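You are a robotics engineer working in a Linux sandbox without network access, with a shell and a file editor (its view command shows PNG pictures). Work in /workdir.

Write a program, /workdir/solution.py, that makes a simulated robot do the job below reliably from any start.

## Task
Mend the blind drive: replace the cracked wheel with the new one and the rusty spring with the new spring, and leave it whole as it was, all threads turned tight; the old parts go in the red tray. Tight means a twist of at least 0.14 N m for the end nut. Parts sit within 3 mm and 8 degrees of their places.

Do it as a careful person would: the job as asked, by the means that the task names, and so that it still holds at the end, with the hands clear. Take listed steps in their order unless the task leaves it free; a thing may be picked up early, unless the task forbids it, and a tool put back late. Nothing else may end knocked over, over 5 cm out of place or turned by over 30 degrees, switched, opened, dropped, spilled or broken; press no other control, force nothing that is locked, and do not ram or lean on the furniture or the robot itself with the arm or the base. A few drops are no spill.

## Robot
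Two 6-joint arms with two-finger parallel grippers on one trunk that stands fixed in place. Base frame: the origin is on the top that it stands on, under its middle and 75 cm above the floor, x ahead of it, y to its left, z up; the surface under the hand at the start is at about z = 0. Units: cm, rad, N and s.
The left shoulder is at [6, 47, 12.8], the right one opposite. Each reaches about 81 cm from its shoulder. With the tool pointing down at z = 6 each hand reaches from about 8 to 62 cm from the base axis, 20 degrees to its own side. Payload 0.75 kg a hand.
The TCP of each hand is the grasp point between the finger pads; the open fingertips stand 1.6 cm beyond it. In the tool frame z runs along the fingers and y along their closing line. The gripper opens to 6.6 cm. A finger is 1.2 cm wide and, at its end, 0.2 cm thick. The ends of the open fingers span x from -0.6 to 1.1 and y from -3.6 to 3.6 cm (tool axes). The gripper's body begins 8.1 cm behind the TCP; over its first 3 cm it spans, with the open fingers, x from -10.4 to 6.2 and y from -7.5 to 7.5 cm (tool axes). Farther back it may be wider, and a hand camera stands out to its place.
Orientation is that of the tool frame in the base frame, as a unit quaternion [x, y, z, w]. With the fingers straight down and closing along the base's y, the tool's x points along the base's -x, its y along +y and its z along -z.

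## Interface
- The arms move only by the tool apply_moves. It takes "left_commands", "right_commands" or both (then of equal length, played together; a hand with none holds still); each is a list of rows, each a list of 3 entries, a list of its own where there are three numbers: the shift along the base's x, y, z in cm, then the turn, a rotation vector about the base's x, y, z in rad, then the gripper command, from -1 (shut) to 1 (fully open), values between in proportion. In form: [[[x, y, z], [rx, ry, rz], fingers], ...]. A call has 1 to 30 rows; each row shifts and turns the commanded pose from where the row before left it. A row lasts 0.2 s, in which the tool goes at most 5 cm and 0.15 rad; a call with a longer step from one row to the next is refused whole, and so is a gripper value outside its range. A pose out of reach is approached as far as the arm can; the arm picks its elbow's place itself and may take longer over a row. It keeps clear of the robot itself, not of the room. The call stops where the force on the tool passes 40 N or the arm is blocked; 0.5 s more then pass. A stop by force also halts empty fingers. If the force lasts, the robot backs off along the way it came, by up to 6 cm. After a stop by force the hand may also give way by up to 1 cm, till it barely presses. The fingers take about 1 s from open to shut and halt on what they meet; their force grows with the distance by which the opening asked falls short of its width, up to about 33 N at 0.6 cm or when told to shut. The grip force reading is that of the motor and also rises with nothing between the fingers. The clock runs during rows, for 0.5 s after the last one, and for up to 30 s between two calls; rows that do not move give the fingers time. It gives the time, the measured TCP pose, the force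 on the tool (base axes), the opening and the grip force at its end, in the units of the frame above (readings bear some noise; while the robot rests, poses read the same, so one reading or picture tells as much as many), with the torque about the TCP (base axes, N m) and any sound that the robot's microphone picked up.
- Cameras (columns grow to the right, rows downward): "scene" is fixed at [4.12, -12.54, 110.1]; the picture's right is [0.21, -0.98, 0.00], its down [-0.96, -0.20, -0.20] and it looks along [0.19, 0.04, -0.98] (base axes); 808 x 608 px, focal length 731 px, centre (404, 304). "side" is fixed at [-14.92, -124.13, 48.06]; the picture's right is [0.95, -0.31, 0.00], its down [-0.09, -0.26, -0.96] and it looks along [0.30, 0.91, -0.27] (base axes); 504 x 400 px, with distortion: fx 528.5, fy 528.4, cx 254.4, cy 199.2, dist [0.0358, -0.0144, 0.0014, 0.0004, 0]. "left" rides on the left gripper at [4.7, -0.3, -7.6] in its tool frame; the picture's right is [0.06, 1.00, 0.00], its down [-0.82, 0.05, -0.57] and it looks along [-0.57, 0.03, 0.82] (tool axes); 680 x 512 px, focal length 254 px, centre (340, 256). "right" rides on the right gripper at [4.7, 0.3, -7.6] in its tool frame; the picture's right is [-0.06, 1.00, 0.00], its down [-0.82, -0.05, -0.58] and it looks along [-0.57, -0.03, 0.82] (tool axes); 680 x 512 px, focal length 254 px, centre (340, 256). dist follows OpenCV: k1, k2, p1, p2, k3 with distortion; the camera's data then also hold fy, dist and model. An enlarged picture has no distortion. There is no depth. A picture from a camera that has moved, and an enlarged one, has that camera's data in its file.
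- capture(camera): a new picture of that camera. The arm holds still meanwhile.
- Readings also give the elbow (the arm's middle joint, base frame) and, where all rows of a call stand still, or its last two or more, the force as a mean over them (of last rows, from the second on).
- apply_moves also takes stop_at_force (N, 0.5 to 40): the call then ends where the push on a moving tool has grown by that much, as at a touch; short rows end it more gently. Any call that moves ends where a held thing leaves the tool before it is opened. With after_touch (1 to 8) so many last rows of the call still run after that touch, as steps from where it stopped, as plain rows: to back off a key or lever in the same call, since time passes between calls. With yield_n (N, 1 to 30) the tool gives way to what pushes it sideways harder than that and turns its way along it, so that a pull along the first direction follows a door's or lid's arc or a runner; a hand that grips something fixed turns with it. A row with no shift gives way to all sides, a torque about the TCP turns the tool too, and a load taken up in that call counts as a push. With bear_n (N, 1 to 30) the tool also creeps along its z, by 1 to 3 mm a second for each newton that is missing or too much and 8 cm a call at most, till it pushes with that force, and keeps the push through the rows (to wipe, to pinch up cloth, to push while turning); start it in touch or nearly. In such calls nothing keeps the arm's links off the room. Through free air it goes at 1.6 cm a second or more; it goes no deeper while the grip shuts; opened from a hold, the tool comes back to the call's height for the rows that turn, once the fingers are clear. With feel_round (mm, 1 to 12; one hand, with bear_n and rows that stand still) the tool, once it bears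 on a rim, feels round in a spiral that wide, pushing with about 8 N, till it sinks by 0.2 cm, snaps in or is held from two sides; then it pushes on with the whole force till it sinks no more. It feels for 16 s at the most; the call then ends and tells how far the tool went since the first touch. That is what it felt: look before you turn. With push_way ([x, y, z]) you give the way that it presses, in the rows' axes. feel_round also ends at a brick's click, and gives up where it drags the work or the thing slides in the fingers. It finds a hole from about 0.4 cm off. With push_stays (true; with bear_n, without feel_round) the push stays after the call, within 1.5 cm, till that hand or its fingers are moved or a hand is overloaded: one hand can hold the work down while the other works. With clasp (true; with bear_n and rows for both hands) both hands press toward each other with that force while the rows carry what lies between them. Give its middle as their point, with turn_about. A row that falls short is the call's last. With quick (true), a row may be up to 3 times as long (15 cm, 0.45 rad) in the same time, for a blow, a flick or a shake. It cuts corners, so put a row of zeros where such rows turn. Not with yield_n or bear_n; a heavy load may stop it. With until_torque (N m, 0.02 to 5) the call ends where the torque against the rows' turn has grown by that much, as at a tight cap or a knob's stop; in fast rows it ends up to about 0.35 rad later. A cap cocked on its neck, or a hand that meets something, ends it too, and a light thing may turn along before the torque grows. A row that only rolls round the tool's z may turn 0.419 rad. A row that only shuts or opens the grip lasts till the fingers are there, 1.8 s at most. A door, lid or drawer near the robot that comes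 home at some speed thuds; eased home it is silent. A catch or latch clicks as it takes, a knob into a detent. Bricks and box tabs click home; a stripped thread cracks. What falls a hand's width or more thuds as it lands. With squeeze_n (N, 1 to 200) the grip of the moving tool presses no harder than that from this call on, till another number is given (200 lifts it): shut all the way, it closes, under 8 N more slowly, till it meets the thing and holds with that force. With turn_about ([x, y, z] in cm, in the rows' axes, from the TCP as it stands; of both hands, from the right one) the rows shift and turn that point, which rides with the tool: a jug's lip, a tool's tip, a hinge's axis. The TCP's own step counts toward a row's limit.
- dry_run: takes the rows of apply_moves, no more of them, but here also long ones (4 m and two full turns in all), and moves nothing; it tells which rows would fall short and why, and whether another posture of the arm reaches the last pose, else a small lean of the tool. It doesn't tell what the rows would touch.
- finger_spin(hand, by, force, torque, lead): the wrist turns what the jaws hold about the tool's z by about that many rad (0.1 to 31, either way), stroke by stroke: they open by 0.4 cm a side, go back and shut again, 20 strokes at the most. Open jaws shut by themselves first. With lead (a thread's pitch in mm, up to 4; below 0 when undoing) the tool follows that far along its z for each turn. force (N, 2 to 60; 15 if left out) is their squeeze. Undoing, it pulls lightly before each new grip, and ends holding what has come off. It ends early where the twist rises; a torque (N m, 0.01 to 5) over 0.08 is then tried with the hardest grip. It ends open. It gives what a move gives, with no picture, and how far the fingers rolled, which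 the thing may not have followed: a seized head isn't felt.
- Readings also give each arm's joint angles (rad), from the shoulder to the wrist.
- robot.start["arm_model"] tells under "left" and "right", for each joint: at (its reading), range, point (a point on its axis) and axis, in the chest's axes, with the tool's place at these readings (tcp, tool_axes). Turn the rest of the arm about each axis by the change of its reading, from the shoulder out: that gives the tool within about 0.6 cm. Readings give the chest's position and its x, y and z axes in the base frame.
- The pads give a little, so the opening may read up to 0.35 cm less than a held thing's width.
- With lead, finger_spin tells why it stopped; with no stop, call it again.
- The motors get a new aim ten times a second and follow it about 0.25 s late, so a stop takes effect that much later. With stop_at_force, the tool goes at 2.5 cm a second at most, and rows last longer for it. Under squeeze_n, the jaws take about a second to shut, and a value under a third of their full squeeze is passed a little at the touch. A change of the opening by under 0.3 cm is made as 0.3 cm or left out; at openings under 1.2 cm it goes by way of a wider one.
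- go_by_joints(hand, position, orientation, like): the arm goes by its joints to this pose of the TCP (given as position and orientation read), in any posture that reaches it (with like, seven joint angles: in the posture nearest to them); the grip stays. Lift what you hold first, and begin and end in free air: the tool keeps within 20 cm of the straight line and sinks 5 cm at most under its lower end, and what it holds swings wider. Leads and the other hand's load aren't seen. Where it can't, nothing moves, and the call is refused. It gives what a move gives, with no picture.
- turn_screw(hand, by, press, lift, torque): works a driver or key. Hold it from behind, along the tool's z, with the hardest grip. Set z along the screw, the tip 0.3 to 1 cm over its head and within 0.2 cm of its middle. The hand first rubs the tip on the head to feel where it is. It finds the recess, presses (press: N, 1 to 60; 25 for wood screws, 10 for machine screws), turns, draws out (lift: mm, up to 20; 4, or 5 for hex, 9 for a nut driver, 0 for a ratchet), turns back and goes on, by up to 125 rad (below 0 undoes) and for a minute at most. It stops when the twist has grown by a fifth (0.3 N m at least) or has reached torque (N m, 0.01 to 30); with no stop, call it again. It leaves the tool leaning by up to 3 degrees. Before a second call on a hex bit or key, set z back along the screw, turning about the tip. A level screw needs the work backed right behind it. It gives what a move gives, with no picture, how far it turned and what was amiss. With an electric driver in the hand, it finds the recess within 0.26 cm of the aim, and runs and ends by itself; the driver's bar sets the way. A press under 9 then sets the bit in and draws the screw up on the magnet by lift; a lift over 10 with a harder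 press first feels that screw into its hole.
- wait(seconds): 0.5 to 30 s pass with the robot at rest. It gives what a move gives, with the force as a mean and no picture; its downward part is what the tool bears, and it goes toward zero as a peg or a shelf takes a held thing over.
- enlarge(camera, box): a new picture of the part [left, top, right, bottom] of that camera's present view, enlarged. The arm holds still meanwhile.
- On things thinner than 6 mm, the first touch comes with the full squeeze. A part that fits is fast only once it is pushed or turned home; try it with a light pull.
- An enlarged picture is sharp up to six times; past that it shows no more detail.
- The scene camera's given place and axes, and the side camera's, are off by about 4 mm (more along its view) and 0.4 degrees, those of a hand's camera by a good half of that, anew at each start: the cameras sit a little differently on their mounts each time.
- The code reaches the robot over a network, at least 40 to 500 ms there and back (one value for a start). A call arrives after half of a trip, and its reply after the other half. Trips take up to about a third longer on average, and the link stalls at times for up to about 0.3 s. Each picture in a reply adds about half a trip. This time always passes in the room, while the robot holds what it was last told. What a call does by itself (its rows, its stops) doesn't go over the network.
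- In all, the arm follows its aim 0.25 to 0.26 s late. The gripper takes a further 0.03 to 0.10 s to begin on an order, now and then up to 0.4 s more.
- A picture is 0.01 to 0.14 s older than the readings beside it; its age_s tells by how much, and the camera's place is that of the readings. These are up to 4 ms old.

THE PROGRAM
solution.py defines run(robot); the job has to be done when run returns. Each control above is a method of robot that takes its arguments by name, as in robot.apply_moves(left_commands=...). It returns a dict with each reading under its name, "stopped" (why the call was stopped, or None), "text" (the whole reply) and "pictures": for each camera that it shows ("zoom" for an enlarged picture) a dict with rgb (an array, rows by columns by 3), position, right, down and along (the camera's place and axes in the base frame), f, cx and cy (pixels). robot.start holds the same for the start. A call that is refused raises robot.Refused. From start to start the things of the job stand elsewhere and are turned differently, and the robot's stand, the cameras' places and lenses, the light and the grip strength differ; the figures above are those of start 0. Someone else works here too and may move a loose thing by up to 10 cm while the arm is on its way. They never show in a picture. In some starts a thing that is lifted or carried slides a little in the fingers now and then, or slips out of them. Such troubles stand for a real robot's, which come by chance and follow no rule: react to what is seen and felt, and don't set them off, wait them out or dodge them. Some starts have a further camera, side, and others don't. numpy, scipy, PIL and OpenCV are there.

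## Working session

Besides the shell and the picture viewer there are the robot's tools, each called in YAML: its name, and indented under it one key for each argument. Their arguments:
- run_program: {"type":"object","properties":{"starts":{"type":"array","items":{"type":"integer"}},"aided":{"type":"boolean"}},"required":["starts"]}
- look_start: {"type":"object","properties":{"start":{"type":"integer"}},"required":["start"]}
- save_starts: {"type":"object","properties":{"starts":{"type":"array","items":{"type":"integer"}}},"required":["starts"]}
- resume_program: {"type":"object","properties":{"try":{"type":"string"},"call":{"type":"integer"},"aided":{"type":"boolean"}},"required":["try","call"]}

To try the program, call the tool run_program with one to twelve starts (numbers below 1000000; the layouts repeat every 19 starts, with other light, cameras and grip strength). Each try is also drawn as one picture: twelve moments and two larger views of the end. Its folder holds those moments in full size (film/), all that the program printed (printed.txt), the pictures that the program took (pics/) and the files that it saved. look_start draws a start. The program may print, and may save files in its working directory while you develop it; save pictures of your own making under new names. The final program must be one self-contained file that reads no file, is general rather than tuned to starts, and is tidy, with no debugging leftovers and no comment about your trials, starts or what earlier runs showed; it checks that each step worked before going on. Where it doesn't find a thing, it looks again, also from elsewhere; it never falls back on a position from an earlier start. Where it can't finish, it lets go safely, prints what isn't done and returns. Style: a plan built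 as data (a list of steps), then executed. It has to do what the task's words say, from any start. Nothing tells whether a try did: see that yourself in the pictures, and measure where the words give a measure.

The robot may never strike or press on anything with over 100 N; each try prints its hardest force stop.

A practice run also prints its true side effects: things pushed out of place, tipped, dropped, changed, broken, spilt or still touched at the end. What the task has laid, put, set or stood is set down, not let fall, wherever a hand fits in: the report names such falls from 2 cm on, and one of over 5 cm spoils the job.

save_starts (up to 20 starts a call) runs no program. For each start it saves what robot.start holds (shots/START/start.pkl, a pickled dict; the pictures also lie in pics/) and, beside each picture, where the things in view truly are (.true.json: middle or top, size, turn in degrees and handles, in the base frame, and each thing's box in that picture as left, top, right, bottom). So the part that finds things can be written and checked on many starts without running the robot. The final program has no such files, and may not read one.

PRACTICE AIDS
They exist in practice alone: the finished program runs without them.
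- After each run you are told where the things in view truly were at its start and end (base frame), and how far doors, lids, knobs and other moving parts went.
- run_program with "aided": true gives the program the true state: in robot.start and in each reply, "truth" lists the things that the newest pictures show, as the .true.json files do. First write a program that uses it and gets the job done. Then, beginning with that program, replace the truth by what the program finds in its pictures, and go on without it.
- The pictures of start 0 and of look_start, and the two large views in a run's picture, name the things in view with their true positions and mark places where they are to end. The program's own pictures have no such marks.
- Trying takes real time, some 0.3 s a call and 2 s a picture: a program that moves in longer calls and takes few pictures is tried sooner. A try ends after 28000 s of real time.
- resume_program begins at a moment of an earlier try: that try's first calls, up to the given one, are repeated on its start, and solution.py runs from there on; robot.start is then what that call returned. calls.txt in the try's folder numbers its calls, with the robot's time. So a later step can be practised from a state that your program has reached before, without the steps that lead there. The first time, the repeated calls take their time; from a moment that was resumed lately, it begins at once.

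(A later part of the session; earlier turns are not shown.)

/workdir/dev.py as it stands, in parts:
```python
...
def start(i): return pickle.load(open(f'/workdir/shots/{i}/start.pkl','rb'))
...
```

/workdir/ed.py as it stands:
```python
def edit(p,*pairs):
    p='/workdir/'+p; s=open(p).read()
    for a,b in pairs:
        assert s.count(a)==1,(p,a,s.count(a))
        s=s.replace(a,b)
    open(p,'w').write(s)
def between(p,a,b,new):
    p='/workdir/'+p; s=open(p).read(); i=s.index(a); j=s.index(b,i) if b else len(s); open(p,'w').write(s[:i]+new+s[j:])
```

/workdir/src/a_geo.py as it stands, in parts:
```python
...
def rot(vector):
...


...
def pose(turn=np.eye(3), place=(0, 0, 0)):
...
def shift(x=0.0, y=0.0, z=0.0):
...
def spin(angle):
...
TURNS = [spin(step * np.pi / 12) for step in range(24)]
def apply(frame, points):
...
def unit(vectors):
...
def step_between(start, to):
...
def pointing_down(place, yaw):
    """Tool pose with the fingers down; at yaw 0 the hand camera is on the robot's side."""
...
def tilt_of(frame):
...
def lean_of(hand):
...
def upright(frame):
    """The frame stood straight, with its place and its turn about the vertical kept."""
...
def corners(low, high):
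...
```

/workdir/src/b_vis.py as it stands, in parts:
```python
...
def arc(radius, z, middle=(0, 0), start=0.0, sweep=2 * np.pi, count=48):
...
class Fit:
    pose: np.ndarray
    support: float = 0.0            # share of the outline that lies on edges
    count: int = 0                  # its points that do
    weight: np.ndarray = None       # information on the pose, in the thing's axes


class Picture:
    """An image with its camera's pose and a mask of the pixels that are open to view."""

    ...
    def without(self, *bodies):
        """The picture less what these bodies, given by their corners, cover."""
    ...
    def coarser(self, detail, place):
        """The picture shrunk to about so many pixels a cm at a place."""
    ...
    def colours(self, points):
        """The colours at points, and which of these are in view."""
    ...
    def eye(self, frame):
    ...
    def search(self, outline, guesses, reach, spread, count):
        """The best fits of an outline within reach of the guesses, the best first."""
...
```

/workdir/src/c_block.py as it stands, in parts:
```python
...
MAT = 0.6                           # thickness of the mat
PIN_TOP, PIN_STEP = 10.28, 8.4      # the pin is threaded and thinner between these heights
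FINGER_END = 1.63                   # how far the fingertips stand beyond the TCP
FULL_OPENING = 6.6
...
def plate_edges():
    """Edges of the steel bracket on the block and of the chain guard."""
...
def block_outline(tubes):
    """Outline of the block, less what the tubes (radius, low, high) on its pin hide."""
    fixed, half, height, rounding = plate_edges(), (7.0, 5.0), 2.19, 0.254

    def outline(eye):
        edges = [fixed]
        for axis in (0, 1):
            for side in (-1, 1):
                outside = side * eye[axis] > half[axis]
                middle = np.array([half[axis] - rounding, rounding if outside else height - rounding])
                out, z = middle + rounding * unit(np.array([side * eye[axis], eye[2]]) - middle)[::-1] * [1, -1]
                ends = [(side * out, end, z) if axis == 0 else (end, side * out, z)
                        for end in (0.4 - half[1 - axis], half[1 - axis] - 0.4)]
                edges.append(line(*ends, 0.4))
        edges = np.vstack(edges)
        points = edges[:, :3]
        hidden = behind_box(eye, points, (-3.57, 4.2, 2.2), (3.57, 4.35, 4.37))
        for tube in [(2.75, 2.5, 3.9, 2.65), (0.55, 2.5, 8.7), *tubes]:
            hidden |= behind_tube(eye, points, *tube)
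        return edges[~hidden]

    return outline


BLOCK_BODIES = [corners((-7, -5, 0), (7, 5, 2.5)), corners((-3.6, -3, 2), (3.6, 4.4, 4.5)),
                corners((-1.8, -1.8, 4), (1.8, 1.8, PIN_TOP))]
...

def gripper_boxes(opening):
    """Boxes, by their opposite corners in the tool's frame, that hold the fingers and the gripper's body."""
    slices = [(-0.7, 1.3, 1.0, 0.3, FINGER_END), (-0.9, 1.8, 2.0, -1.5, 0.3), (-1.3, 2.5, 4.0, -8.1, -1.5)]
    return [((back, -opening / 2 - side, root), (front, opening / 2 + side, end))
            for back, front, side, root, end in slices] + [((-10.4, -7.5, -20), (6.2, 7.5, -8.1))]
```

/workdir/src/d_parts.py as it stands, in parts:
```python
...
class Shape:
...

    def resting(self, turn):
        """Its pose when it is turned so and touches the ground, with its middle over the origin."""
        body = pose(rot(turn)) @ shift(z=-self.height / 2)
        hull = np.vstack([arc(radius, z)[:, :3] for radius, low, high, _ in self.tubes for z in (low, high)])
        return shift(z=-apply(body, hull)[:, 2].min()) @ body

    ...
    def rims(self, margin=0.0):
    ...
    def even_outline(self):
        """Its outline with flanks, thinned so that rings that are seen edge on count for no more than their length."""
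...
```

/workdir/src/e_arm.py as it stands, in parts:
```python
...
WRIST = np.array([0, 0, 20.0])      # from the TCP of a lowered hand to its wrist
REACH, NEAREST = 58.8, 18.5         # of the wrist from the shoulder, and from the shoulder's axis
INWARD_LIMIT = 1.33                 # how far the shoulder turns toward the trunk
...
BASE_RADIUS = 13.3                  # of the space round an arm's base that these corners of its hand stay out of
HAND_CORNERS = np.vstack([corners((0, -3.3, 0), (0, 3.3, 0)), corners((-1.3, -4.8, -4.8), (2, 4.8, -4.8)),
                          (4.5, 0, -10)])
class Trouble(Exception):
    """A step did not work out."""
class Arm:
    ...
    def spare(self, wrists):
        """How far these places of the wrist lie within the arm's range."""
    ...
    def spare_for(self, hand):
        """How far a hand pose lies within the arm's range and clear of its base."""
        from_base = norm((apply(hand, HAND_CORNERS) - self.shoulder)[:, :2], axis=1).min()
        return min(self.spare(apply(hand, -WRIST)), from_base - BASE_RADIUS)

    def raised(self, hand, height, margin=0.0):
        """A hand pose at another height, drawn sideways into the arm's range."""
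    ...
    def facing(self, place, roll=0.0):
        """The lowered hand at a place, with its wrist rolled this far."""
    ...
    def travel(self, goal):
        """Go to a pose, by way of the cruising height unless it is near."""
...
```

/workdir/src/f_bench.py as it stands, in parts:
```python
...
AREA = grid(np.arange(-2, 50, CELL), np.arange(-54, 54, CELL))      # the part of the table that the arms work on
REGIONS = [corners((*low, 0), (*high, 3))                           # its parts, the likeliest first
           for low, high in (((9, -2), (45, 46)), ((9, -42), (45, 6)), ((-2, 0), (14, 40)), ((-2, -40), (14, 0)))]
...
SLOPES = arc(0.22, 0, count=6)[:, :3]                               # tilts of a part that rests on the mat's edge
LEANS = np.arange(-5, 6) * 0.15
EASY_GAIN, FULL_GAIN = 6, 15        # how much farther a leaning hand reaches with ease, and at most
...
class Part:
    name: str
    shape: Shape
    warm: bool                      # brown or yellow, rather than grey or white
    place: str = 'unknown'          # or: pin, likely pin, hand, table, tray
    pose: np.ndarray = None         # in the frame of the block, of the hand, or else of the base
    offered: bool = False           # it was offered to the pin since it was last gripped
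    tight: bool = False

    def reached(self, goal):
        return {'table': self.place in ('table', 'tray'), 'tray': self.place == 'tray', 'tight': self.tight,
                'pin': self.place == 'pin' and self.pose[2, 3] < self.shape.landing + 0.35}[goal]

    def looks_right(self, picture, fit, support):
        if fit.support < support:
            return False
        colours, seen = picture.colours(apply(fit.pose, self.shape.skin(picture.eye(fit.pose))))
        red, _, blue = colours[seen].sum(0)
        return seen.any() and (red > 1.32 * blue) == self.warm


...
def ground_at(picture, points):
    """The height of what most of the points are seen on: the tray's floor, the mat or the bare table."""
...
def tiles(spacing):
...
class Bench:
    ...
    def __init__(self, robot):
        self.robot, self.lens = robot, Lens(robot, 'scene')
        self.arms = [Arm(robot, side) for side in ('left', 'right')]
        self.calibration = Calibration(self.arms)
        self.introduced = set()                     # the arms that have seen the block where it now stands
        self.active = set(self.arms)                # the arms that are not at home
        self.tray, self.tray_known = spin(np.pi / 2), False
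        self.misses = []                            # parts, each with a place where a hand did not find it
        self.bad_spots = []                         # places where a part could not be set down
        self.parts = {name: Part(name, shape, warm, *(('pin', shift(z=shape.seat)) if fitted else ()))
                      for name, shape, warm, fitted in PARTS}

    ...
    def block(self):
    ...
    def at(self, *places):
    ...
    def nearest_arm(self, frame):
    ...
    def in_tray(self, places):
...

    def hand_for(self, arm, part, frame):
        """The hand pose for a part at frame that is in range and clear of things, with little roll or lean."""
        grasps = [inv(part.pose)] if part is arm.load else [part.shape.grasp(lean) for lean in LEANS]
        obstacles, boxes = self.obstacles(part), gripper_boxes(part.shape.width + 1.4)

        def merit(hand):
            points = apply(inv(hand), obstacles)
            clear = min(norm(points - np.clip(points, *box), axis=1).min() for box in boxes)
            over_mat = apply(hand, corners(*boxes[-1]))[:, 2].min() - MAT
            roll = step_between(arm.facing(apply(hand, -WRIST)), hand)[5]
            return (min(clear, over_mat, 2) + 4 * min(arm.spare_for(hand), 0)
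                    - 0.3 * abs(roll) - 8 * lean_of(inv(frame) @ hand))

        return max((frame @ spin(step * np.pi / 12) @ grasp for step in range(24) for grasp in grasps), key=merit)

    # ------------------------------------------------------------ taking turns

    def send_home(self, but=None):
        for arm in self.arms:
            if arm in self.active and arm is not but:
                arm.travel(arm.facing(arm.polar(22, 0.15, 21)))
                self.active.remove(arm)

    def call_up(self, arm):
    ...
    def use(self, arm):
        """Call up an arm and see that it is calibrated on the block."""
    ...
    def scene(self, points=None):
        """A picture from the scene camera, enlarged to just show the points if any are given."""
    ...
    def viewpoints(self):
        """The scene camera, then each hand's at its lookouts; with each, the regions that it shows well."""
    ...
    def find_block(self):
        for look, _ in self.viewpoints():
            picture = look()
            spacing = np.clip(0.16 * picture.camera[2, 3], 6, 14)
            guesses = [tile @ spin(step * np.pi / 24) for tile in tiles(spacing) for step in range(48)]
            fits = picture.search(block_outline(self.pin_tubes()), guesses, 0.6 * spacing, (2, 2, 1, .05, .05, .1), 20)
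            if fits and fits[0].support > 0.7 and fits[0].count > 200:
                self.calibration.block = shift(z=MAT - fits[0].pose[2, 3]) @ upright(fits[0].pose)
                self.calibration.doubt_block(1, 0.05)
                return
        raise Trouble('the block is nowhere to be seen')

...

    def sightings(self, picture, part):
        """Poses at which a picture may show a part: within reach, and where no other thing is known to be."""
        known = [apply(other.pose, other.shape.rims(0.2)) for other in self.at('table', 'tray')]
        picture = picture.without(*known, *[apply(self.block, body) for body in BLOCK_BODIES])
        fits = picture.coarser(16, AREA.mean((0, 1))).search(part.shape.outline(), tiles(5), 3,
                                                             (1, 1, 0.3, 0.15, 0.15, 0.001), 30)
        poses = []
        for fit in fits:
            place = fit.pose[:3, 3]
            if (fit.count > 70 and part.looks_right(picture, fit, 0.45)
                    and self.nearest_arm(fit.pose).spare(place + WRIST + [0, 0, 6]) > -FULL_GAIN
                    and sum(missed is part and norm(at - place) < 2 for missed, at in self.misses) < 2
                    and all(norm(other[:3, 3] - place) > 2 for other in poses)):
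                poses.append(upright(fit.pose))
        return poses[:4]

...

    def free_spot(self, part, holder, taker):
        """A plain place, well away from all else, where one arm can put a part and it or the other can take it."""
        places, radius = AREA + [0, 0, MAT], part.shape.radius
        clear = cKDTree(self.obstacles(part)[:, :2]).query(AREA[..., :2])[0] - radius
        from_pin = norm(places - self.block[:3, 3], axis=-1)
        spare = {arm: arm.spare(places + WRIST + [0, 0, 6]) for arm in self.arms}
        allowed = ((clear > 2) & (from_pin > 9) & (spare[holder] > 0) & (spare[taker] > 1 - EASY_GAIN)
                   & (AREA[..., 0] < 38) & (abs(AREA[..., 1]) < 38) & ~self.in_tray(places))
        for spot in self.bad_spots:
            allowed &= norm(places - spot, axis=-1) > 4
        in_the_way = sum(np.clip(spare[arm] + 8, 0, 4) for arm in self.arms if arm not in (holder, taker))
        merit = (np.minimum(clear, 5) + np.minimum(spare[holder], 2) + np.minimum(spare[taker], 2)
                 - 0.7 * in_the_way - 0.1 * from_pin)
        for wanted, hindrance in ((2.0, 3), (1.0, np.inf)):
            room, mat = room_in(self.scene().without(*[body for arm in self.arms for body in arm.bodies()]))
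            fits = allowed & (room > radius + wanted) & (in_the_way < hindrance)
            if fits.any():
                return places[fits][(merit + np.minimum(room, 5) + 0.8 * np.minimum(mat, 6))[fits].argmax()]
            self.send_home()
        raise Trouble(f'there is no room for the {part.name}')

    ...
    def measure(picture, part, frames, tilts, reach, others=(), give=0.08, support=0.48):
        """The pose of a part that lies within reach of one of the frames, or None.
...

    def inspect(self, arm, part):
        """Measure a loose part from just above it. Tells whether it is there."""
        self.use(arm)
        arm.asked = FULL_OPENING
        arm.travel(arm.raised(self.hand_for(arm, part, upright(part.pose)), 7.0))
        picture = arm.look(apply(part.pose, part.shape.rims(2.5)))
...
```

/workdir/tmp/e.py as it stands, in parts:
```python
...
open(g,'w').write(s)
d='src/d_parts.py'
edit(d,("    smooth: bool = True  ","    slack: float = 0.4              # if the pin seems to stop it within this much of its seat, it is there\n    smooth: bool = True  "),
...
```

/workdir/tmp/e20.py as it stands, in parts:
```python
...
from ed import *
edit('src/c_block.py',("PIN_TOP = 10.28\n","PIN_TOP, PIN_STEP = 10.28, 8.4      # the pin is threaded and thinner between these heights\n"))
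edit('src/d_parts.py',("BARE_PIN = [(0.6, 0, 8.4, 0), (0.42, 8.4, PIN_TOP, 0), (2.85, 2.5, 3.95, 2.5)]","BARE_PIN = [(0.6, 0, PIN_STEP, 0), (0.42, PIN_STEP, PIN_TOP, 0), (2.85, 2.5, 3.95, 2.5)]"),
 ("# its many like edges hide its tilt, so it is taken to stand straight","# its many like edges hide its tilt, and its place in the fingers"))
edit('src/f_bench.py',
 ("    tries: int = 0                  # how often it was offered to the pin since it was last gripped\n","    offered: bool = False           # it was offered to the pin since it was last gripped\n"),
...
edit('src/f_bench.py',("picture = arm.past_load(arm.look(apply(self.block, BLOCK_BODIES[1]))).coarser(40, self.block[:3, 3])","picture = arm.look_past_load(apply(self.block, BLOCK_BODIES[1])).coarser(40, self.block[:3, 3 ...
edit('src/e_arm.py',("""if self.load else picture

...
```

```bash
cd /workdir && python3 - <<'EOF'
from ed import *
edit('src/b_vis.py',
("""    weight: np.ndarray = None       # information on the pose, in the thing's axes
""","""    weight: np.ndarray = None       # information on the pose, in the thing's axes

    def merit(self):
        return self.support * self.count
"""))
edit('src/c_block.py',
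("PIN_TOP, PIN_STEP = 10.28, 8.4      #","BLOCK_TOP = 2.19\nPIN_TOP, PIN_STEP = 10.28, 8.4      #"),
("fixed, half, height, rounding = plate_edges(), (7.0, 5.0), 2.19, 0.254","fixed, half, rounding = plate_edges(), (7.0, 5.0), 0.254"),
("rounding if outside else height - rounding","rounding if outside else BLOCK_TOP - rounding"),
("""def gripper_boxes(opening):""","""def gripper_boxes(opening):"""))
s=open('/workdir/src/c_block.py').read().rstrip('\n')+'''


def clearance(hand, opening, points):
    """How far the gripper is from the nearest of the points, and its body from the mat; below 0 if they meet."""
    boxes, points = np.array(gripper_boxes(opening)), apply(inv(hand), points)[:, None]
    beyond = np.maximum(boxes[:, 0] - points, points - boxes[:, 1])
    distances = norm(np.maximum(beyond, 0), axis=-1) + np.minimum(beyond.max(-1), 0)
    return min(distances.min(), apply(hand, corners(*boxes[-1]))[:, 2].min() - MAT)
'''
open('/workdir/src/c_block.py','w').write(s)
edit('src/d_parts.py',
("""    def resting(self, turn):""",
'''    def side_grasps(self, frame, leans):
        """Hand poses across its widest part when it lies at frame."""
        _, low, high, _ = self.tubes[0]
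        waist = shift(*apply(frame, (0, 0, (low + high) / 2))) @ spin(np.arctan2(frame[1, 2], frame[0, 2]))
        hand = pointing_down((0, 0, FINGER_END - min(self.radius / 2, 0.7)), 0)
        hands = [waist @ turn @ pose(rot([0, lean, 0])) @ hand for turn in TURNS for lean in leans]
        return [hand for hand in hands if abs(hand[:3, 1] @ frame[:3, 2]) < 0.12]

    def resting(self, turn):'''))
edit('src/e_arm.py',
("REACH, NEAREST = 58.8, 18.5         #","LINK = 30.3                         # length of the upper arm, and of the forearm\nREACH, NEAREST = 58.8, 18.5         #"),
('''        """How far a hand pose lies within the arm's range and clear of its base."""
        from_base = norm((apply(hand, HAND_CORNERS) - self.shoulder)[:, :2], axis=1).min()
        return min(self.spare(apply(hand, -WRIST)), from_base - BASE_RADIUS)''',
'''        """How far a hand pose lies within the arm's range, clear of its base and from a straight wrist."""
        from_base = norm((apply(hand, HAND_CORNERS) - self.shoulder)[:, :2], axis=1).min()
        wrist = apply(hand, -WRIST)
        away = wrist - self.shoulder
        slope = np.arcsin(unit(away)[2]) - np.arccos(min(norm(away) / (2 * LINK), 1))
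        bend = hand[:3, 2] @ np.r_[np.sin(slope) * unit(away[:2]), -np.cos(slope)]
        return min(self.spare(wrist), from_base - BASE_RADIUS, WRIST[2] * (bend - 0.25))'''))
edit('src/f_bench.py',
("""    tight: bool = False

    def reached(self, goal):
        return {'table': self.place in ('table', 'tray'), 'tray': self.place == 'tray', 'tight': self.tight,
                'pin': self.place == 'pin' and self.pose[2, 3] < self.shape.landing + 0.35}[goal]
""",
'''    dropped: bool = False           # it may have come to rest any way up, or on the block
    fallen: bool = False            # it lies on its side or its head, or was picked up so
    tight: bool = False

    @property
    def width(self):
        return 2 * self.shape.radius - 0.1 if self.fallen else self.shape.width

    def reached(self, goal):
        return {'table': self.place in ('table', 'tray') and not self.dropped, 'tray': self.place == 'tray',
                'pin': self.place == 'pin' and self.pose[2, 3] < self.shape.landing + 0.35, 'tight': self.tight}[goal]

    def hands(self, frame):
        """Hand poses that take it where it lies at frame or, if it is held, stand it there as upright as can be."""
        if self.place != 'hand':
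            upright_grasps = [frame @ turn @ self.shape.grasp(lean) for turn in TURNS for lean in LEANS]
            return self.shape.side_grasps(frame, LEANS) if self.fallen else upright_grasps
        grasp = inv(self.pose)
        if self.fallen:
            tilt = max(lean_of(grasp) - LEANS[-1], 0) * unit(np.cross(grasp[:3, 2], [0, 0, -1]))
            grasp = self.shape.resting(tilt) @ grasp
        return [frame @ turn @ grasp for turn in TURNS]
'''),
("""        self.bad_spots = [] ""","""        self.first_view = None                      # the scene before anything was moved
        self.bad_spots = [] """),
("""            picture = look()
            spacing""","""            picture = look()
            self.first_view = self.first_view or picture
            spacing"""))
between('src/f_bench.py',"    def hand_for(self","    # ------------------------------------------------------------ taking turns",
'''    def hand_for(self, arm, part, frame):
        """The hand pose for a part at frame that is in range and clear of things, with little roll or lean."""
        obstacles = self.obstacles(part)

        def merit(hand):
            clear = clearance(hand, part.width + 1.4, obstacles)
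            roll = step_between(arm.facing(apply(hand, -WRIST)), hand)[5]
            return (min(clear, 2) + 3 * min(clear, 0) + 4 * min(arm.spare_for(hand), 0)
                    - 0.3 * abs(roll) - 8 * lean_of(inv(frame) @ hand))

        return max(part.hands(frame), key=merit)

''')
between('src/f_bench.py',"    def sightings(self","    def free_spot(self",
'''    def without_known(self, picture, bodies):
        """A coarse picture less the parts that are placed, and less these bodies of the block."""
        known = [apply(part.pose, part.shape.rims(0.2)) for part in self.at('table', 'tray')]
        return picture.without(*known, *[apply(self.block, body) for body in bodies]).coarser(16, AREA.mean((0, 1)))

    def worth_a_visit(self, part, frame):
        """Tells whether a hand reaches a sighting, and has not been there twice in vain."""
        place = frame[:3, 3]
        return (self.nearest_arm(frame).spare(place + WRIST + [0, 0, 6]) > -FULL_GAIN
                and sum(missed is part and norm((at - place)[:2]) < 2 for missed, at in self.misses) < 2)

    def sightings(self, picture, part):
        """Poses at which a picture may show a part standing."""
        picture, poses = self.without_known(picture, BLOCK_BODIES), []
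        for fit in picture.search(part.shape.outline(), tiles(5), 3, (1, 1, 0.3, 0.15, 0.15, 0.001), 30):
            if (fit.count > 70 and part.looks_right(picture, fit, 0.45) and self.worth_a_visit(part, fit.pose)
                    and all(norm((other - fit.pose)[:3, 3]) > 2 for other in poses)):
                poses.append(upright(fit.pose))
        return poses[:4]

    def find_part(self, part):
        """Search for a part. A sighting counts only if an enlarged picture bears it out."""
        for look, regions in self.viewpoints():
            for frame in (frame for region in regions for frame in self.sightings(look(region), part)):
                if self.measure(look(apply(frame, part.shape.rims(1))), part, [frame], SLOPES, 0.8) is not None:
                    return part.put('table', frame)
        self.find_fallen(part)

    def find_fallen(self, part):
        """Search for a part that may lie any way up, where the scene has changed since the start."""
        self.send_home()
        now, outline, rests, fits = self.scene(), part.shape.even_outline(), part.shape.rests(), []
        for region in REGIONS:
            picture = self.without_known(self.scene(region), PIN_BODIES)
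            for tile in tiles(7):
                for fit in picture.search(outline, [tile @ rest for rest in rests], 4, (1, 1, 1, 0.15, 0.15, 0.3), 3):
                    skin = apply(fit.pose, part.shape.skin(picture.eye(fit.pose)))
                    change = norm(now.colours(skin)[0] - self.first_view.colours(skin)[0], axis=1).mean()
                    if (change > 16 and fit.count > 50 and part.looks_right(picture, fit, 0.6)
                            and self.worth_a_visit(part, fit.pose)):
                        fits.append(fit)
        if not fits:
            self.misses.clear()
            raise Trouble(f'the {part.name} is nowhere to be seen')
        part.dropped = True
        part.put('table', max(fits, key=Fit.merit).pose)

''')
between('src/f_bench.py',"    def inspect(self",None,
'''    def look_at(self, arm, part):
        """A picture of a loose part from just above the hand's pose for it, or from as near as other things allow."""
        hand, obstacles = self.hand_for(arm, part, part.pose if part.fallen else upright(part.pose)), self.obstacles(part)
        views = [arm.raised(hand, height) for height in (7, 9, 11, 13) if height > hand[2, 3] + 2.2]
        arm.asked = FULL_OPENING
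        arm.travel(next((view for view in views if clearance(view, FULL_OPENING, obstacles) > 0.3), views[-1]))
        return arm.look(apply(part.pose, part.shape.rims(2.5)))

    def how_it_lies(self, picture, part):
        """The pose of a dropped part near its place, whichever way up it is, or None."""
        shape, spread = part.shape, (0.5, 0.5, 0.5, 0.15, 0.15, 0.3)
        outline, middle = shape.even_outline(), apply(part.pose, (0, 0, shape.height / 2))
        grounds = (MAT, MAT + BLOCK_TOP) if norm((middle - self.block[:3, 3])[:2]) < 10 else (MAT / 2,)
        coarse, fine = (picture.coarser(detail / shape.radius, middle) for detail in (24, 60))
        guesses = [shift(*middle[:2], ground) @ rest for ground in grounds for rest in shape.rests()]
        fits = [fine.fit(outline, fit.pose, (5, 4, 3, 2), spread)
                for fit in coarse.search(outline, guesses, 2.5, spread, 30)[:12]]
        fits = [fit for fit in fits if fit.count > 45 and part.looks_right(picture, fit, 0.45)]
        return max(fits, key=Fit.merit).pose if fits else None

    def inspect(self, arm, part):
        """Measure a loose part from close by. A fallen one is seen again as the hand leans toward its top."""
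        self.use(arm)
        for _ in range(3 if part.dropped else 0):
            part.put('table', self.note_miss(part, self.how_it_lies(self.look_at(arm, part), part)))
            if not part.fallen:
                break
        picture = self.look_at(arm, part)
        if not part.fallen:
            seen = self.measure(picture, part, [upright(part.pose)], SLOPES, 2.5, give=0.015, support=0.4)
            seen = self.note_miss(part, seen)
            part.pose = seen if tilt_of(seen) > 0.09 else upright(seen)
            part.dropped = part.pose[2, 3] > MAT + 0.7 * BLOCK_TOP
        middle = apply(part.pose, (0, 0, part.shape.height / 2))
        ground = ground_at(picture, arc(part.shape.radius + 0.7, MAT, middle)[:, :3])
        part.place = 'tray' if ground > MAT and self.in_tray(middle) else 'table'
''')
EOF
grep -n "shape.width\|NUT.width" src/*.py
```

```text
src/f_bench.py:27:        return 2 * self.shape.radius - 0.1 if self.fallen else self.shape.width
src/g_work.py:82:        return abs(arm.opening - part.shape.width) < 0.35
src/g_work.py:90:        arm.asked = part.shape.width + 1.4
src/g_work.py:108:        arm.set_fingers(part.shape.width + 1.3)
src/g_work.py:246:            arm.set_fingers(NUT.width + 1.4)
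```

```bash
cd /workdir && wc -l src/*.py old/src_026/*.py && cat src/f_bench.py
```

```text
   143 src/a_geo.py
   243 src/b_vis.py
    93 src/c_block.py
   114 src/d_parts.py
   277 src/e_arm.py
   389 src/f_bench.py
   293 src/g_work.py
    31 src/h_plan.py
   139 old/src_026/a_geo.py
   239 old/src_026/b_vis.py
    84 old/src_026/c_block.py
    82 old/src_026/d_parts.py
   272 old/src_026/e_arm.py
   334 old/src_026/f_bench.py
   293 old/src_026/g_work.py
    31 old/src_026/h_plan.py
  3057 total
# ---------------------------------------------------------------- what is where

CELL = 0.4
AREA = grid(np.arange(-2, 50, CELL), np.arange(-54, 54, CELL))      # the part of the table that the arms work on
REGIONS = [corners((*low, 0), (*high, 3))                           # its parts, the likeliest first
           for low, high in (((9, -2), (45, 46)), ((9, -42), (45, 6)), ((-2, 0), (14, 40)), ((-2, -40), (14, 0)))]
LOOKOUTS = [(28, 0.3), (22, 1.2), (34, 1.0), (46, 1.0), (44, 0.45)]  # distance from the shoulder, angle inward
SLOPES = arc(0.22, 0, count=6)[:, :3]                               # tilts of a part that rests on the mat's edge
LEANS = np.arange(-5, 6) * 0.15
EASY_GAIN, FULL_GAIN = 6, 15        # how much farther a leaning hand reaches with ease, and at most


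@dataclass(eq=False)
class Part:
    name: str
    shape: Shape
    warm: bool                      # brown or yellow, rather than grey or white
    place: str = 'unknown'          # or: pin, likely pin, hand, table, tray
    pose: np.ndarray = None         # in the frame of the block, of the hand, or else of the base
    offered: bool = False           # it was offered to the pin since it was last gripped
    dropped: bool = False           # it may have come to rest any way up, or on the block
    fallen: bool = False            # it lies on its side or its head, or was picked up so
    tight: bool = False

    @property
    def width(self):
        return 2 * self.shape.radius - 0.1 if self.fallen else self.shape.width

    def reached(self, goal):
        return {'table': self.place in ('table', 'tray') and not self.dropped, 'tray': self.place == 'tray',
                'pin': self.place == 'pin' and self.pose[2, 3] < self.shape.landing + 0.35, 'tight': self.tight}[goal]

    def hands(self, frame):
        """Hand poses that take it where it lies at frame or, if it is held, stand it there as upright as can be."""
        if self.place != 'hand':
            upright_grasps = [frame @ turn @ self.shape.grasp(lean) for turn in TURNS for lean in LEANS]
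            return self.shape.side_grasps(frame, LEANS) if self.fallen else upright_grasps
        grasp = inv(self.pose)
        if self.fallen:
            tilt = max(lean_of(grasp) - LEANS[-1], 0) * unit(np.cross(grasp[:3, 2], [0, 0, -1]))
            grasp = self.shape.resting(tilt) @ grasp
        return [frame @ turn @ grasp for turn in TURNS]

    def looks_right(self, picture, fit, support):
        if fit.support < support:
            return False
        colours, seen = picture.colours(apply(fit.pose, self.shape.skin(picture.eye(fit.pose))))
        red, _, blue = colours[seen].sum(0)
        return seen.any() and (red > 1.32 * blue) == self.warm


def reds(picture, points):
    """For each point, 1 if it is seen red, -1 if it is seen in another colour, and 0 if it is not seen."""
    colours, seen = picture.colours(points)
    return np.where(colours[..., 0] > 1.5 * colours[..., 1:].max(-1), 1, -1).astype(np.float32) * seen


def greens(tones):
    return tones @ [-1, 2, -1] > 0.2


def ground_at(picture, points):
    """The height of what most of the points are seen on: the tray's floor, the mat or the bare table."""
    if reds(picture, points).mean() > 0:
        return MAT + TRAY_FLOOR
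    return MAT if greens(np.log(picture.colours(points)[0] + 15)).mean() > 0.42 else 0.0


def tray_in(picture, yaw):
    """The pose, turned within a right angle of yaw, at which the tray covers the most red; None if too little."""
    votes = reds(picture, AREA + [0, 0, MAT + TRAY_RIM - 0.4])
    around, most, best = grid(*[np.arange(-21, 22) * CELL] * 2), 0.3, None
    for turn in yaw + np.arange(-30, 30) * np.pi / 60:
        stencil = np.clip((TRAY_HALF - abs(around @ rot([0, 0, turn]))[..., :2]).min(-1) / CELL + 0.5, 0, 1)
        shares = cv2.filter2D(votes, -1, stencil / stencil.sum(), borderType=cv2.BORDER_CONSTANT)
        if shares.max() > most:
            most, best = shares.max(), shift(*AREA.reshape(-1, 3)[shares.argmax(), :2], MAT) @ spin(turn)
    return best


def room_in(picture):
    """For each cell of the area, how far the plain ground reaches round it, and how far the green mat."""
    colours, seen = picture.colours(AREA + [0, 0, MAT])
    tone = cv2.GaussianBlur(np.log(colours + 15), (0, 0), 0.6)
    plain = cv2.morphologyEx(tone, cv2.MORPH_GRADIENT, np.ones((3, 3))).max(-1) < 0.2
    return [cv2.distanceTransform(cells.astype(np.uint8), cv2.DIST_L2, 5) * CELL
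            for cells in (seen & plain, greens(tone))]


def tiles(spacing):
    low, high = AREA[0, 0, :2] + spacing / 2, AREA[-1, -1, :2]
    places = grid(*[np.arange(start, end, spacing) for start, end in zip(low, high)])
    return [shift(x, y, MAT) for x, y, _ in places.reshape(-1, 3)]


class Bench:
    """What is known of the things on the table, and the looks that keep it up to date."""

    def __init__(self, robot):
        self.robot, self.lens = robot, Lens(robot, 'scene')
        self.arms = [Arm(robot, side) for side in ('left', 'right')]
        self.calibration = Calibration(self.arms)
        self.introduced = set()                     # the arms that have seen the block where it now stands
        self.active = set(self.arms)                # the arms that are not at home
        self.tray, self.tray_known = spin(np.pi / 2), False
        self.misses = []                            # parts, each with a place where a hand did not find it
        self.first_view = None                      # the scene before anything was moved
        self.bad_spots = []                         # places where a part could not be set down
        self.parts = {name: Part(name, shape, warm, *(('pin', shift(z=shape.seat)) if fitted else ()))
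                      for name, shape, warm, fitted in PARTS}

    @property
    def block(self):
        return self.calibration.block

    def at(self, *places):
        return [part for part in self.parts.values() if part.place in places]

    def nearest_arm(self, frame):
        return max(self.arms, key=lambda arm: arm.spare(frame[:3, 3] + WRIST))

    def pin_tubes(self):
        """The solids on the pin's axis, in the block's frame."""
        return [tube for part in self.at('pin', 'likely pin') for tube in part.shape.tubes_at(part.pose[2, 3])]

    def in_tray(self, places):
        return (abs(apply(inv(self.tray), places)[..., :2]) < TRAY_HALF).all(-1)

    def obstacles(self, skip):
        loose = [apply(part.pose, part.shape.rims()) for part in self.at('table', 'tray') if part is not skip]
        return np.vstack([TRUNK_POINTS, apply(self.block, BLOCK_POINTS), apply(self.tray, TRAY_POINTS), *loose])

    def hand_for(self, arm, part, frame):
        """The hand pose for a part at frame that is in range and clear of things, with little roll or lean."""
        obstacles = self.obstacles(part)

        def merit(hand):
            clear = clearance(hand, part.width + 1.4, obstacles)
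            roll = step_between(arm.facing(apply(hand, -WRIST)), hand)[5]
            return (min(clear, 2) + 3 * min(clear, 0) + 4 * min(arm.spare_for(hand), 0)
                    - 0.3 * abs(roll) - 8 * lean_of(inv(frame) @ hand))

        return max(part.hands(frame), key=merit)

    # ------------------------------------------------------------ taking turns

    def send_home(self, but=None):
        for arm in self.arms:
            if arm in self.active and arm is not but:
                arm.travel(arm.facing(arm.polar(22, 0.15, 21)))
                self.active.remove(arm)

    def call_up(self, arm):
        """Give an arm the table to itself."""
        self.send_home(but=arm)
        self.active.add(arm)

    def use(self, arm):
        """Call up an arm and see that it is calibrated on the block."""
        if self.block is None:
            self.find_block()
        self.call_up(arm)
        if arm not in self.introduced:
            arm.travel(arm.raised(arm.facing(self.block[:3, 3]), 19.6, 3))
            turns = [flip + turn for flip in (0, np.pi) for turn in (-0.1, -0.05, 0, 0.05, 0.1)]
            guesses = [shift(z=z) @ self.block @ spin(turn) for turn in turns for z in (-1, 0, 1)]
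            self.take_bearings(arm, arm.look(), guesses, 5)
            self.see_block(arm)
            self.introduced.add(arm)

    # ------------------------------------------------------------ searching the whole area

    def scene(self, points=None):
        """A picture from the scene camera, enlarged to just show the points if any are given."""
        return self.lens.take(self.lens.first.camera, points)

    def viewpoints(self):
        """The scene camera, then each hand's at its lookouts; with each, the regions that it shows well."""
        self.send_home()
        yield self.scene, REGIONS
        for arm, (distance, angle) in product(self.arms, LOOKOUTS):
            self.call_up(arm)
            arm.travel(arm.facing(arm.polar(distance, angle, 22)))
            yield arm.look_past_load, [arm.polar(distance, angle) + corners((-12, -12, 0), (12, 12, 3))]

    def find_block(self):
        for look, _ in self.viewpoints():
            picture = look()
            self.first_view = self.first_view or picture
            spacing = np.clip(0.16 * picture.camera[2, 3], 6, 14)
            guesses = [tile @ spin(step * np.pi / 24) for tile in tiles(spacing) for step in range(48)]
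            fits = picture.search(block_outline(self.pin_tubes()), guesses, 0.6 * spacing, (2, 2, 1, .05, .05, .1), 20)
            if fits and fits[0].support > 0.7 and fits[0].count > 200:
                self.calibration.block = shift(z=MAT - fits[0].pose[2, 3]) @ upright(fits[0].pose)
                self.calibration.doubt_block(1, 0.05)
                return
        raise Trouble('the block is nowhere to be seen')

    def find_tray(self):
        for look, _ in self.viewpoints():
            if self.note_tray(look()):
                return
        raise Trouble('the tray is nowhere to be seen')

    def note_tray(self, picture):
        tray = tray_in(picture, rotvec(self.tray[:3, :3])[2])
        self.tray_known = tray is not None
        if self.tray_known:
            for part in self.at('tray'):
                part.pose = tray @ inv(self.tray) @ part.pose
            self.tray = tray
        return self.tray_known

    def without_known(self, picture, bodies):
        """A coarse picture less the parts that are placed, and less these bodies of the block."""
        known = [apply(part.pose, part.shape.rims(0.2)) for part in self.at('table', 'tray')]
        return picture.without(*known, *[apply(self.block, body) for body in bodies]).coarser(16, AREA.mean((0, 1)))

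    def worth_a_visit(self, part, frame):
        """Tells whether a hand reaches a sighting, and has not been there twice in vain."""
        place = frame[:3, 3]
        return (self.nearest_arm(frame).spare(place + WRIST + [0, 0, 6]) > -FULL_GAIN
                and sum(missed is part and norm((at - place)[:2]) < 2 for missed, at in self.misses) < 2)

    def sightings(self, picture, part):
        """Poses at which a picture may show a part standing."""
        picture, poses = self.without_known(picture, BLOCK_BODIES), []
        for fit in picture.search(part.shape.outline(), tiles(5), 3, (1, 1, 0.3, 0.15, 0.15, 0.001), 30):
            if (fit.count > 70 and part.looks_right(picture, fit, 0.45) and self.worth_a_visit(part, fit.pose)
                    and all(norm((other - fit.pose)[:3, 3]) > 2 for other in poses)):
                poses.append(upright(fit.pose))
        return poses[:4]

    def find_part(self, part):
        """Search for a part. A sighting counts only if an enlarged picture bears it out."""
        for look, regions in self.viewpoints():
            for frame in (frame for region in regions for frame in self.sightings(look(region), part)):
                if self.measure(look(apply(frame, part.shape.rims(1))), part, [frame], SLOPES, 0.8) is not None:
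                    return part.put('table', frame)
        self.find_fallen(part)

    def find_fallen(self, part):
        """Search for a part that may lie any way up, where the scene has changed since the start."""
        self.send_home()
        now, outline, rests, fits = self.scene(), part.shape.even_outline(), part.shape.rests(), []
        for region in REGIONS:
            picture = self.without_known(self.scene(region), PIN_BODIES)
            for tile in tiles(7):
                for fit in picture.search(outline, [tile @ rest for rest in rests], 4, (1, 1, 1, 0.15, 0.15, 0.3), 3):
                    skin = apply(fit.pose, part.shape.skin(picture.eye(fit.pose)))
                    change = norm(now.colours(skin)[0] - self.first_view.colours(skin)[0], axis=1).mean()
                    if (change > 16 and fit.count > 50 and part.looks_right(picture, fit, 0.6)
                            and self.worth_a_visit(part, fit.pose)):
                        fits.append(fit)
        if not fits:
            self.misses.clear()
            raise Trouble(f'the {part.name} is nowhere to be seen')
        part.dropped = True
        part.put('table', max(fits, key=Fit.merit).pose)

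    def free_spot(self, part, holder, taker):
        """A plain place, well away from all else, where one arm can put a part and it or the other can take it."""
        places, radius = AREA + [0, 0, MAT], part.shape.radius
        clear = cKDTree(self.obstacles(part)[:, :2]).query(AREA[..., :2])[0] - radius
        from_pin = norm(places - self.block[:3, 3], axis=-1)
        spare = {arm: arm.spare(places + WRIST + [0, 0, 6]) for arm in self.arms}
        allowed = ((clear > 2) & (from_pin > 9) & (spare[holder] > 0) & (spare[taker] > 1 - EASY_GAIN)
                   & (AREA[..., 0] < 38) & (abs(AREA[..., 1]) < 38) & ~self.in_tray(places))
        for spot in self.bad_spots:
            allowed &= norm(places - spot, axis=-1) > 4
        in_the_way = sum(np.clip(spare[arm] + 8, 0, 4) for arm in self.arms if arm not in (holder, taker))
        merit = (np.minimum(clear, 5) + np.minimum(spare[holder], 2) + np.minimum(spare[taker], 2)
                 - 0.7 * in_the_way - 0.1 * from_pin)
        for wanted, hindrance in ((2.0, 3), (1.0, np.inf)):
            room, mat = room_in(self.scene().without(*[body for arm in self.arms for body in arm.bodies()]))
            fits = allowed & (room > radius + wanted) & (in_the_way < hindrance)
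            if fits.any():
                return places[fits][(merit + np.minimum(room, 5) + 0.8 * np.minimum(mat, 6))[fits].argmax()]
            self.send_home()
        raise Trouble(f'there is no room for the {part.name}')

    # ------------------------------------------------------------ close looks

    def take_bearings(self, arm, picture, guesses, reach):
        """Fit the block in a hand's picture and correct the calibration by it."""
        fit = arm.past_load(picture).lock(block_outline(self.pin_tubes()), guesses, reach,
                                          (2, 2, 2, 0.1, 0.1, 0.1), (11, 40))
        if fit.support < 0.5 or fit.count < 100:
            self.calibration.block, self.introduced = None, set()
            raise Trouble('the block is not where it was')
        if abs(step_between(self.block, fit.pose)[5]) > np.pi / 2:
            self.calibration.block = self.block @ spin(np.pi)
        self.calibration.update(arm, fit)

    def see_block(self, arm):
        """Take bearings from an enlarged picture of the block, which also shows any held part."""
        points = [apply(self.block, body) for body in BLOCK_BODIES]
        held = [apply(arm.hand @ arm.load.pose, arm.load.shape.rims(0.4))] if arm.load else []
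        picture = arm.look(np.vstack(points + held))
        self.take_bearings(arm, picture, [self.block @ spin(turn) for turn in (-0.05, 0, 0.05)], 1.5)
        picture.camera = arm.camera
        return picture

    def see_guard(self, arm):
        """Tells whether the chain guard lies in its place."""
        picture = arm.look_past_load(apply(self.block, BLOCK_BODIES[1])).coarser(40, self.block[:3, 3])
        fit = picture.fit(guard_outline, self.block, (5, 4, 3, 2), (0.05, 0.05, 0.03, 0.003, 0.003, 0.003))
        return fit.support > 0.6

    @staticmethod
    def measure(picture, part, frames, tilts, reach, others=(), give=0.08, support=0.48):
        """The pose of a part that lies within reach of one of the frames, or None.

        Its tilt is theirs, give or take so much, unless one of the further tilts fits clearly better.
        """
        shape = part.shape
        turns, turn = (np.arange(8) * np.pi / 40, 0.3) if shape.lobed else ([0], 0.001)

        def best_fit(tilts, give):
            guesses = [frame @ pose(rot(tilt)) @ spin(angle) for frame, tilt, angle in product(frames, tilts, turns)]
            return picture.lock(shape.outline(others), guesses, reach, (0.5, 0.5, 0.5, give, give, turn), (25, 55))

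        fit = best_fit([np.zeros(3)], 0.01 if shape.coiled else give)
        if len(tilts) and not shape.coiled:
            tilted = best_fit(tilts, 0.08)
            fit = tilted if tilted.count > 1.15 * fit.count else fit
        return fit.pose if fit.count > 30 and part.looks_right(picture, fit, support) else None

    def see_on_pin(self, arm, part, rises=(0,)):
        """Look at the block and measure a part on top of its stack. Tells whether the part is there."""
        self.calibration.doubt_block(0.15, 0.01)
        picture, height = self.see_block(arm), part.pose[2, 3]
        others = [(radius, low - height, high - height, bore) for radius, low, high, bore in BARE_PIN]
        frames = [self.block @ shift(z=rise) @ upright(part.pose) for rise in rises]
        seen = self.measure(picture, part, frames, [], 0.3, others)
        if seen is None or norm((inv(self.block) @ seen)[:2, 3]) > 0.4:
            part.place = 'likely pin'
            return False
        part.place, part.pose = 'pin', inv(self.block) @ seen
        return True

    def see_in_hand(self, arm):
        """Look at the block and measure how the held part sits in the fingers."""
        part, picture = arm.load, self.see_block(arm)
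        if part.shape.coiled:
            return
        closing_line = inv(part.pose)[:3, 1]
        seen = self.measure(picture, part, [arm.hand @ shift(z=slide) @ part.pose for slide in (0, 0.5)],
                            [-0.2 * closing_line, 0.2 * closing_line], 0.6)
        if seen is None:
            raise Trouble('it is not seen in the fingers')
        part.pose = inv(arm.hand) @ seen

    def look_at(self, arm, part):
        """A picture of a loose part from just above the hand's pose for it, or from as near as other things allow."""
        hand, obstacles = self.hand_for(arm, part, part.pose if part.fallen else upright(part.pose)), self.obstacles(part)
        views = [arm.raised(hand, height) for height in (7, 9, 11, 13) if height > hand[2, 3] + 2.2]
        arm.asked = FULL_OPENING
        arm.travel(next((view for view in views if clearance(view, FULL_OPENING, obstacles) > 0.3), views[-1]))
        return arm.look(apply(part.pose, part.shape.rims(2.5)))

    def how_it_lies(self, picture, part):
        """The pose of a dropped part near its place, whichever way up it is, or None."""
        shape, spread = part.shape, (0.5, 0.5, 0.5, 0.15, 0.15, 0.3)
        outline, middle = shape.even_outline(), apply(part.pose, (0, 0, shape.height / 2))
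        grounds = (MAT, MAT + BLOCK_TOP) if norm((middle - self.block[:3, 3])[:2]) < 10 else (MAT / 2,)
        coarse, fine = (picture.coarser(detail / shape.radius, middle) for detail in (24, 60))
        guesses = [shift(*middle[:2], ground) @ rest for ground in grounds for rest in shape.rests()]
        fits = [fine.fit(outline, fit.pose, (5, 4, 3, 2), spread)
                for fit in coarse.search(outline, guesses, 2.5, spread, 30)[:12]]
        fits = [fit for fit in fits if fit.count > 45 and part.looks_right(picture, fit, 0.45)]
        return max(fits, key=Fit.merit).pose if fits else None

    def inspect(self, arm, part):
        """Measure a loose part from close by. A fallen one is seen again as the hand leans toward its top."""
        self.use(arm)
        for _ in range(3 if part.dropped else 0):
            part.put('table', self.note_miss(part, self.how_it_lies(self.look_at(arm, part), part)))
            if not part.fallen:
                break
        picture = self.look_at(arm, part)
        if not part.fallen:
            seen = self.measure(picture, part, [upright(part.pose)], SLOPES, 2.5, give=0.015, support=0.4)
            seen = self.note_miss(part, seen)
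            part.pose = seen if tilt_of(seen) > 0.09 else upright(seen)
            part.dropped = part.pose[2, 3] > MAT + 0.7 * BLOCK_TOP
        middle = apply(part.pose, (0, 0, part.shape.height / 2))
        ground = ground_at(picture, arc(part.shape.radius + 0.7, MAT, middle)[:, :3])
        part.place = 'tray' if ground > MAT and self.in_tray(middle) else 'table'
```

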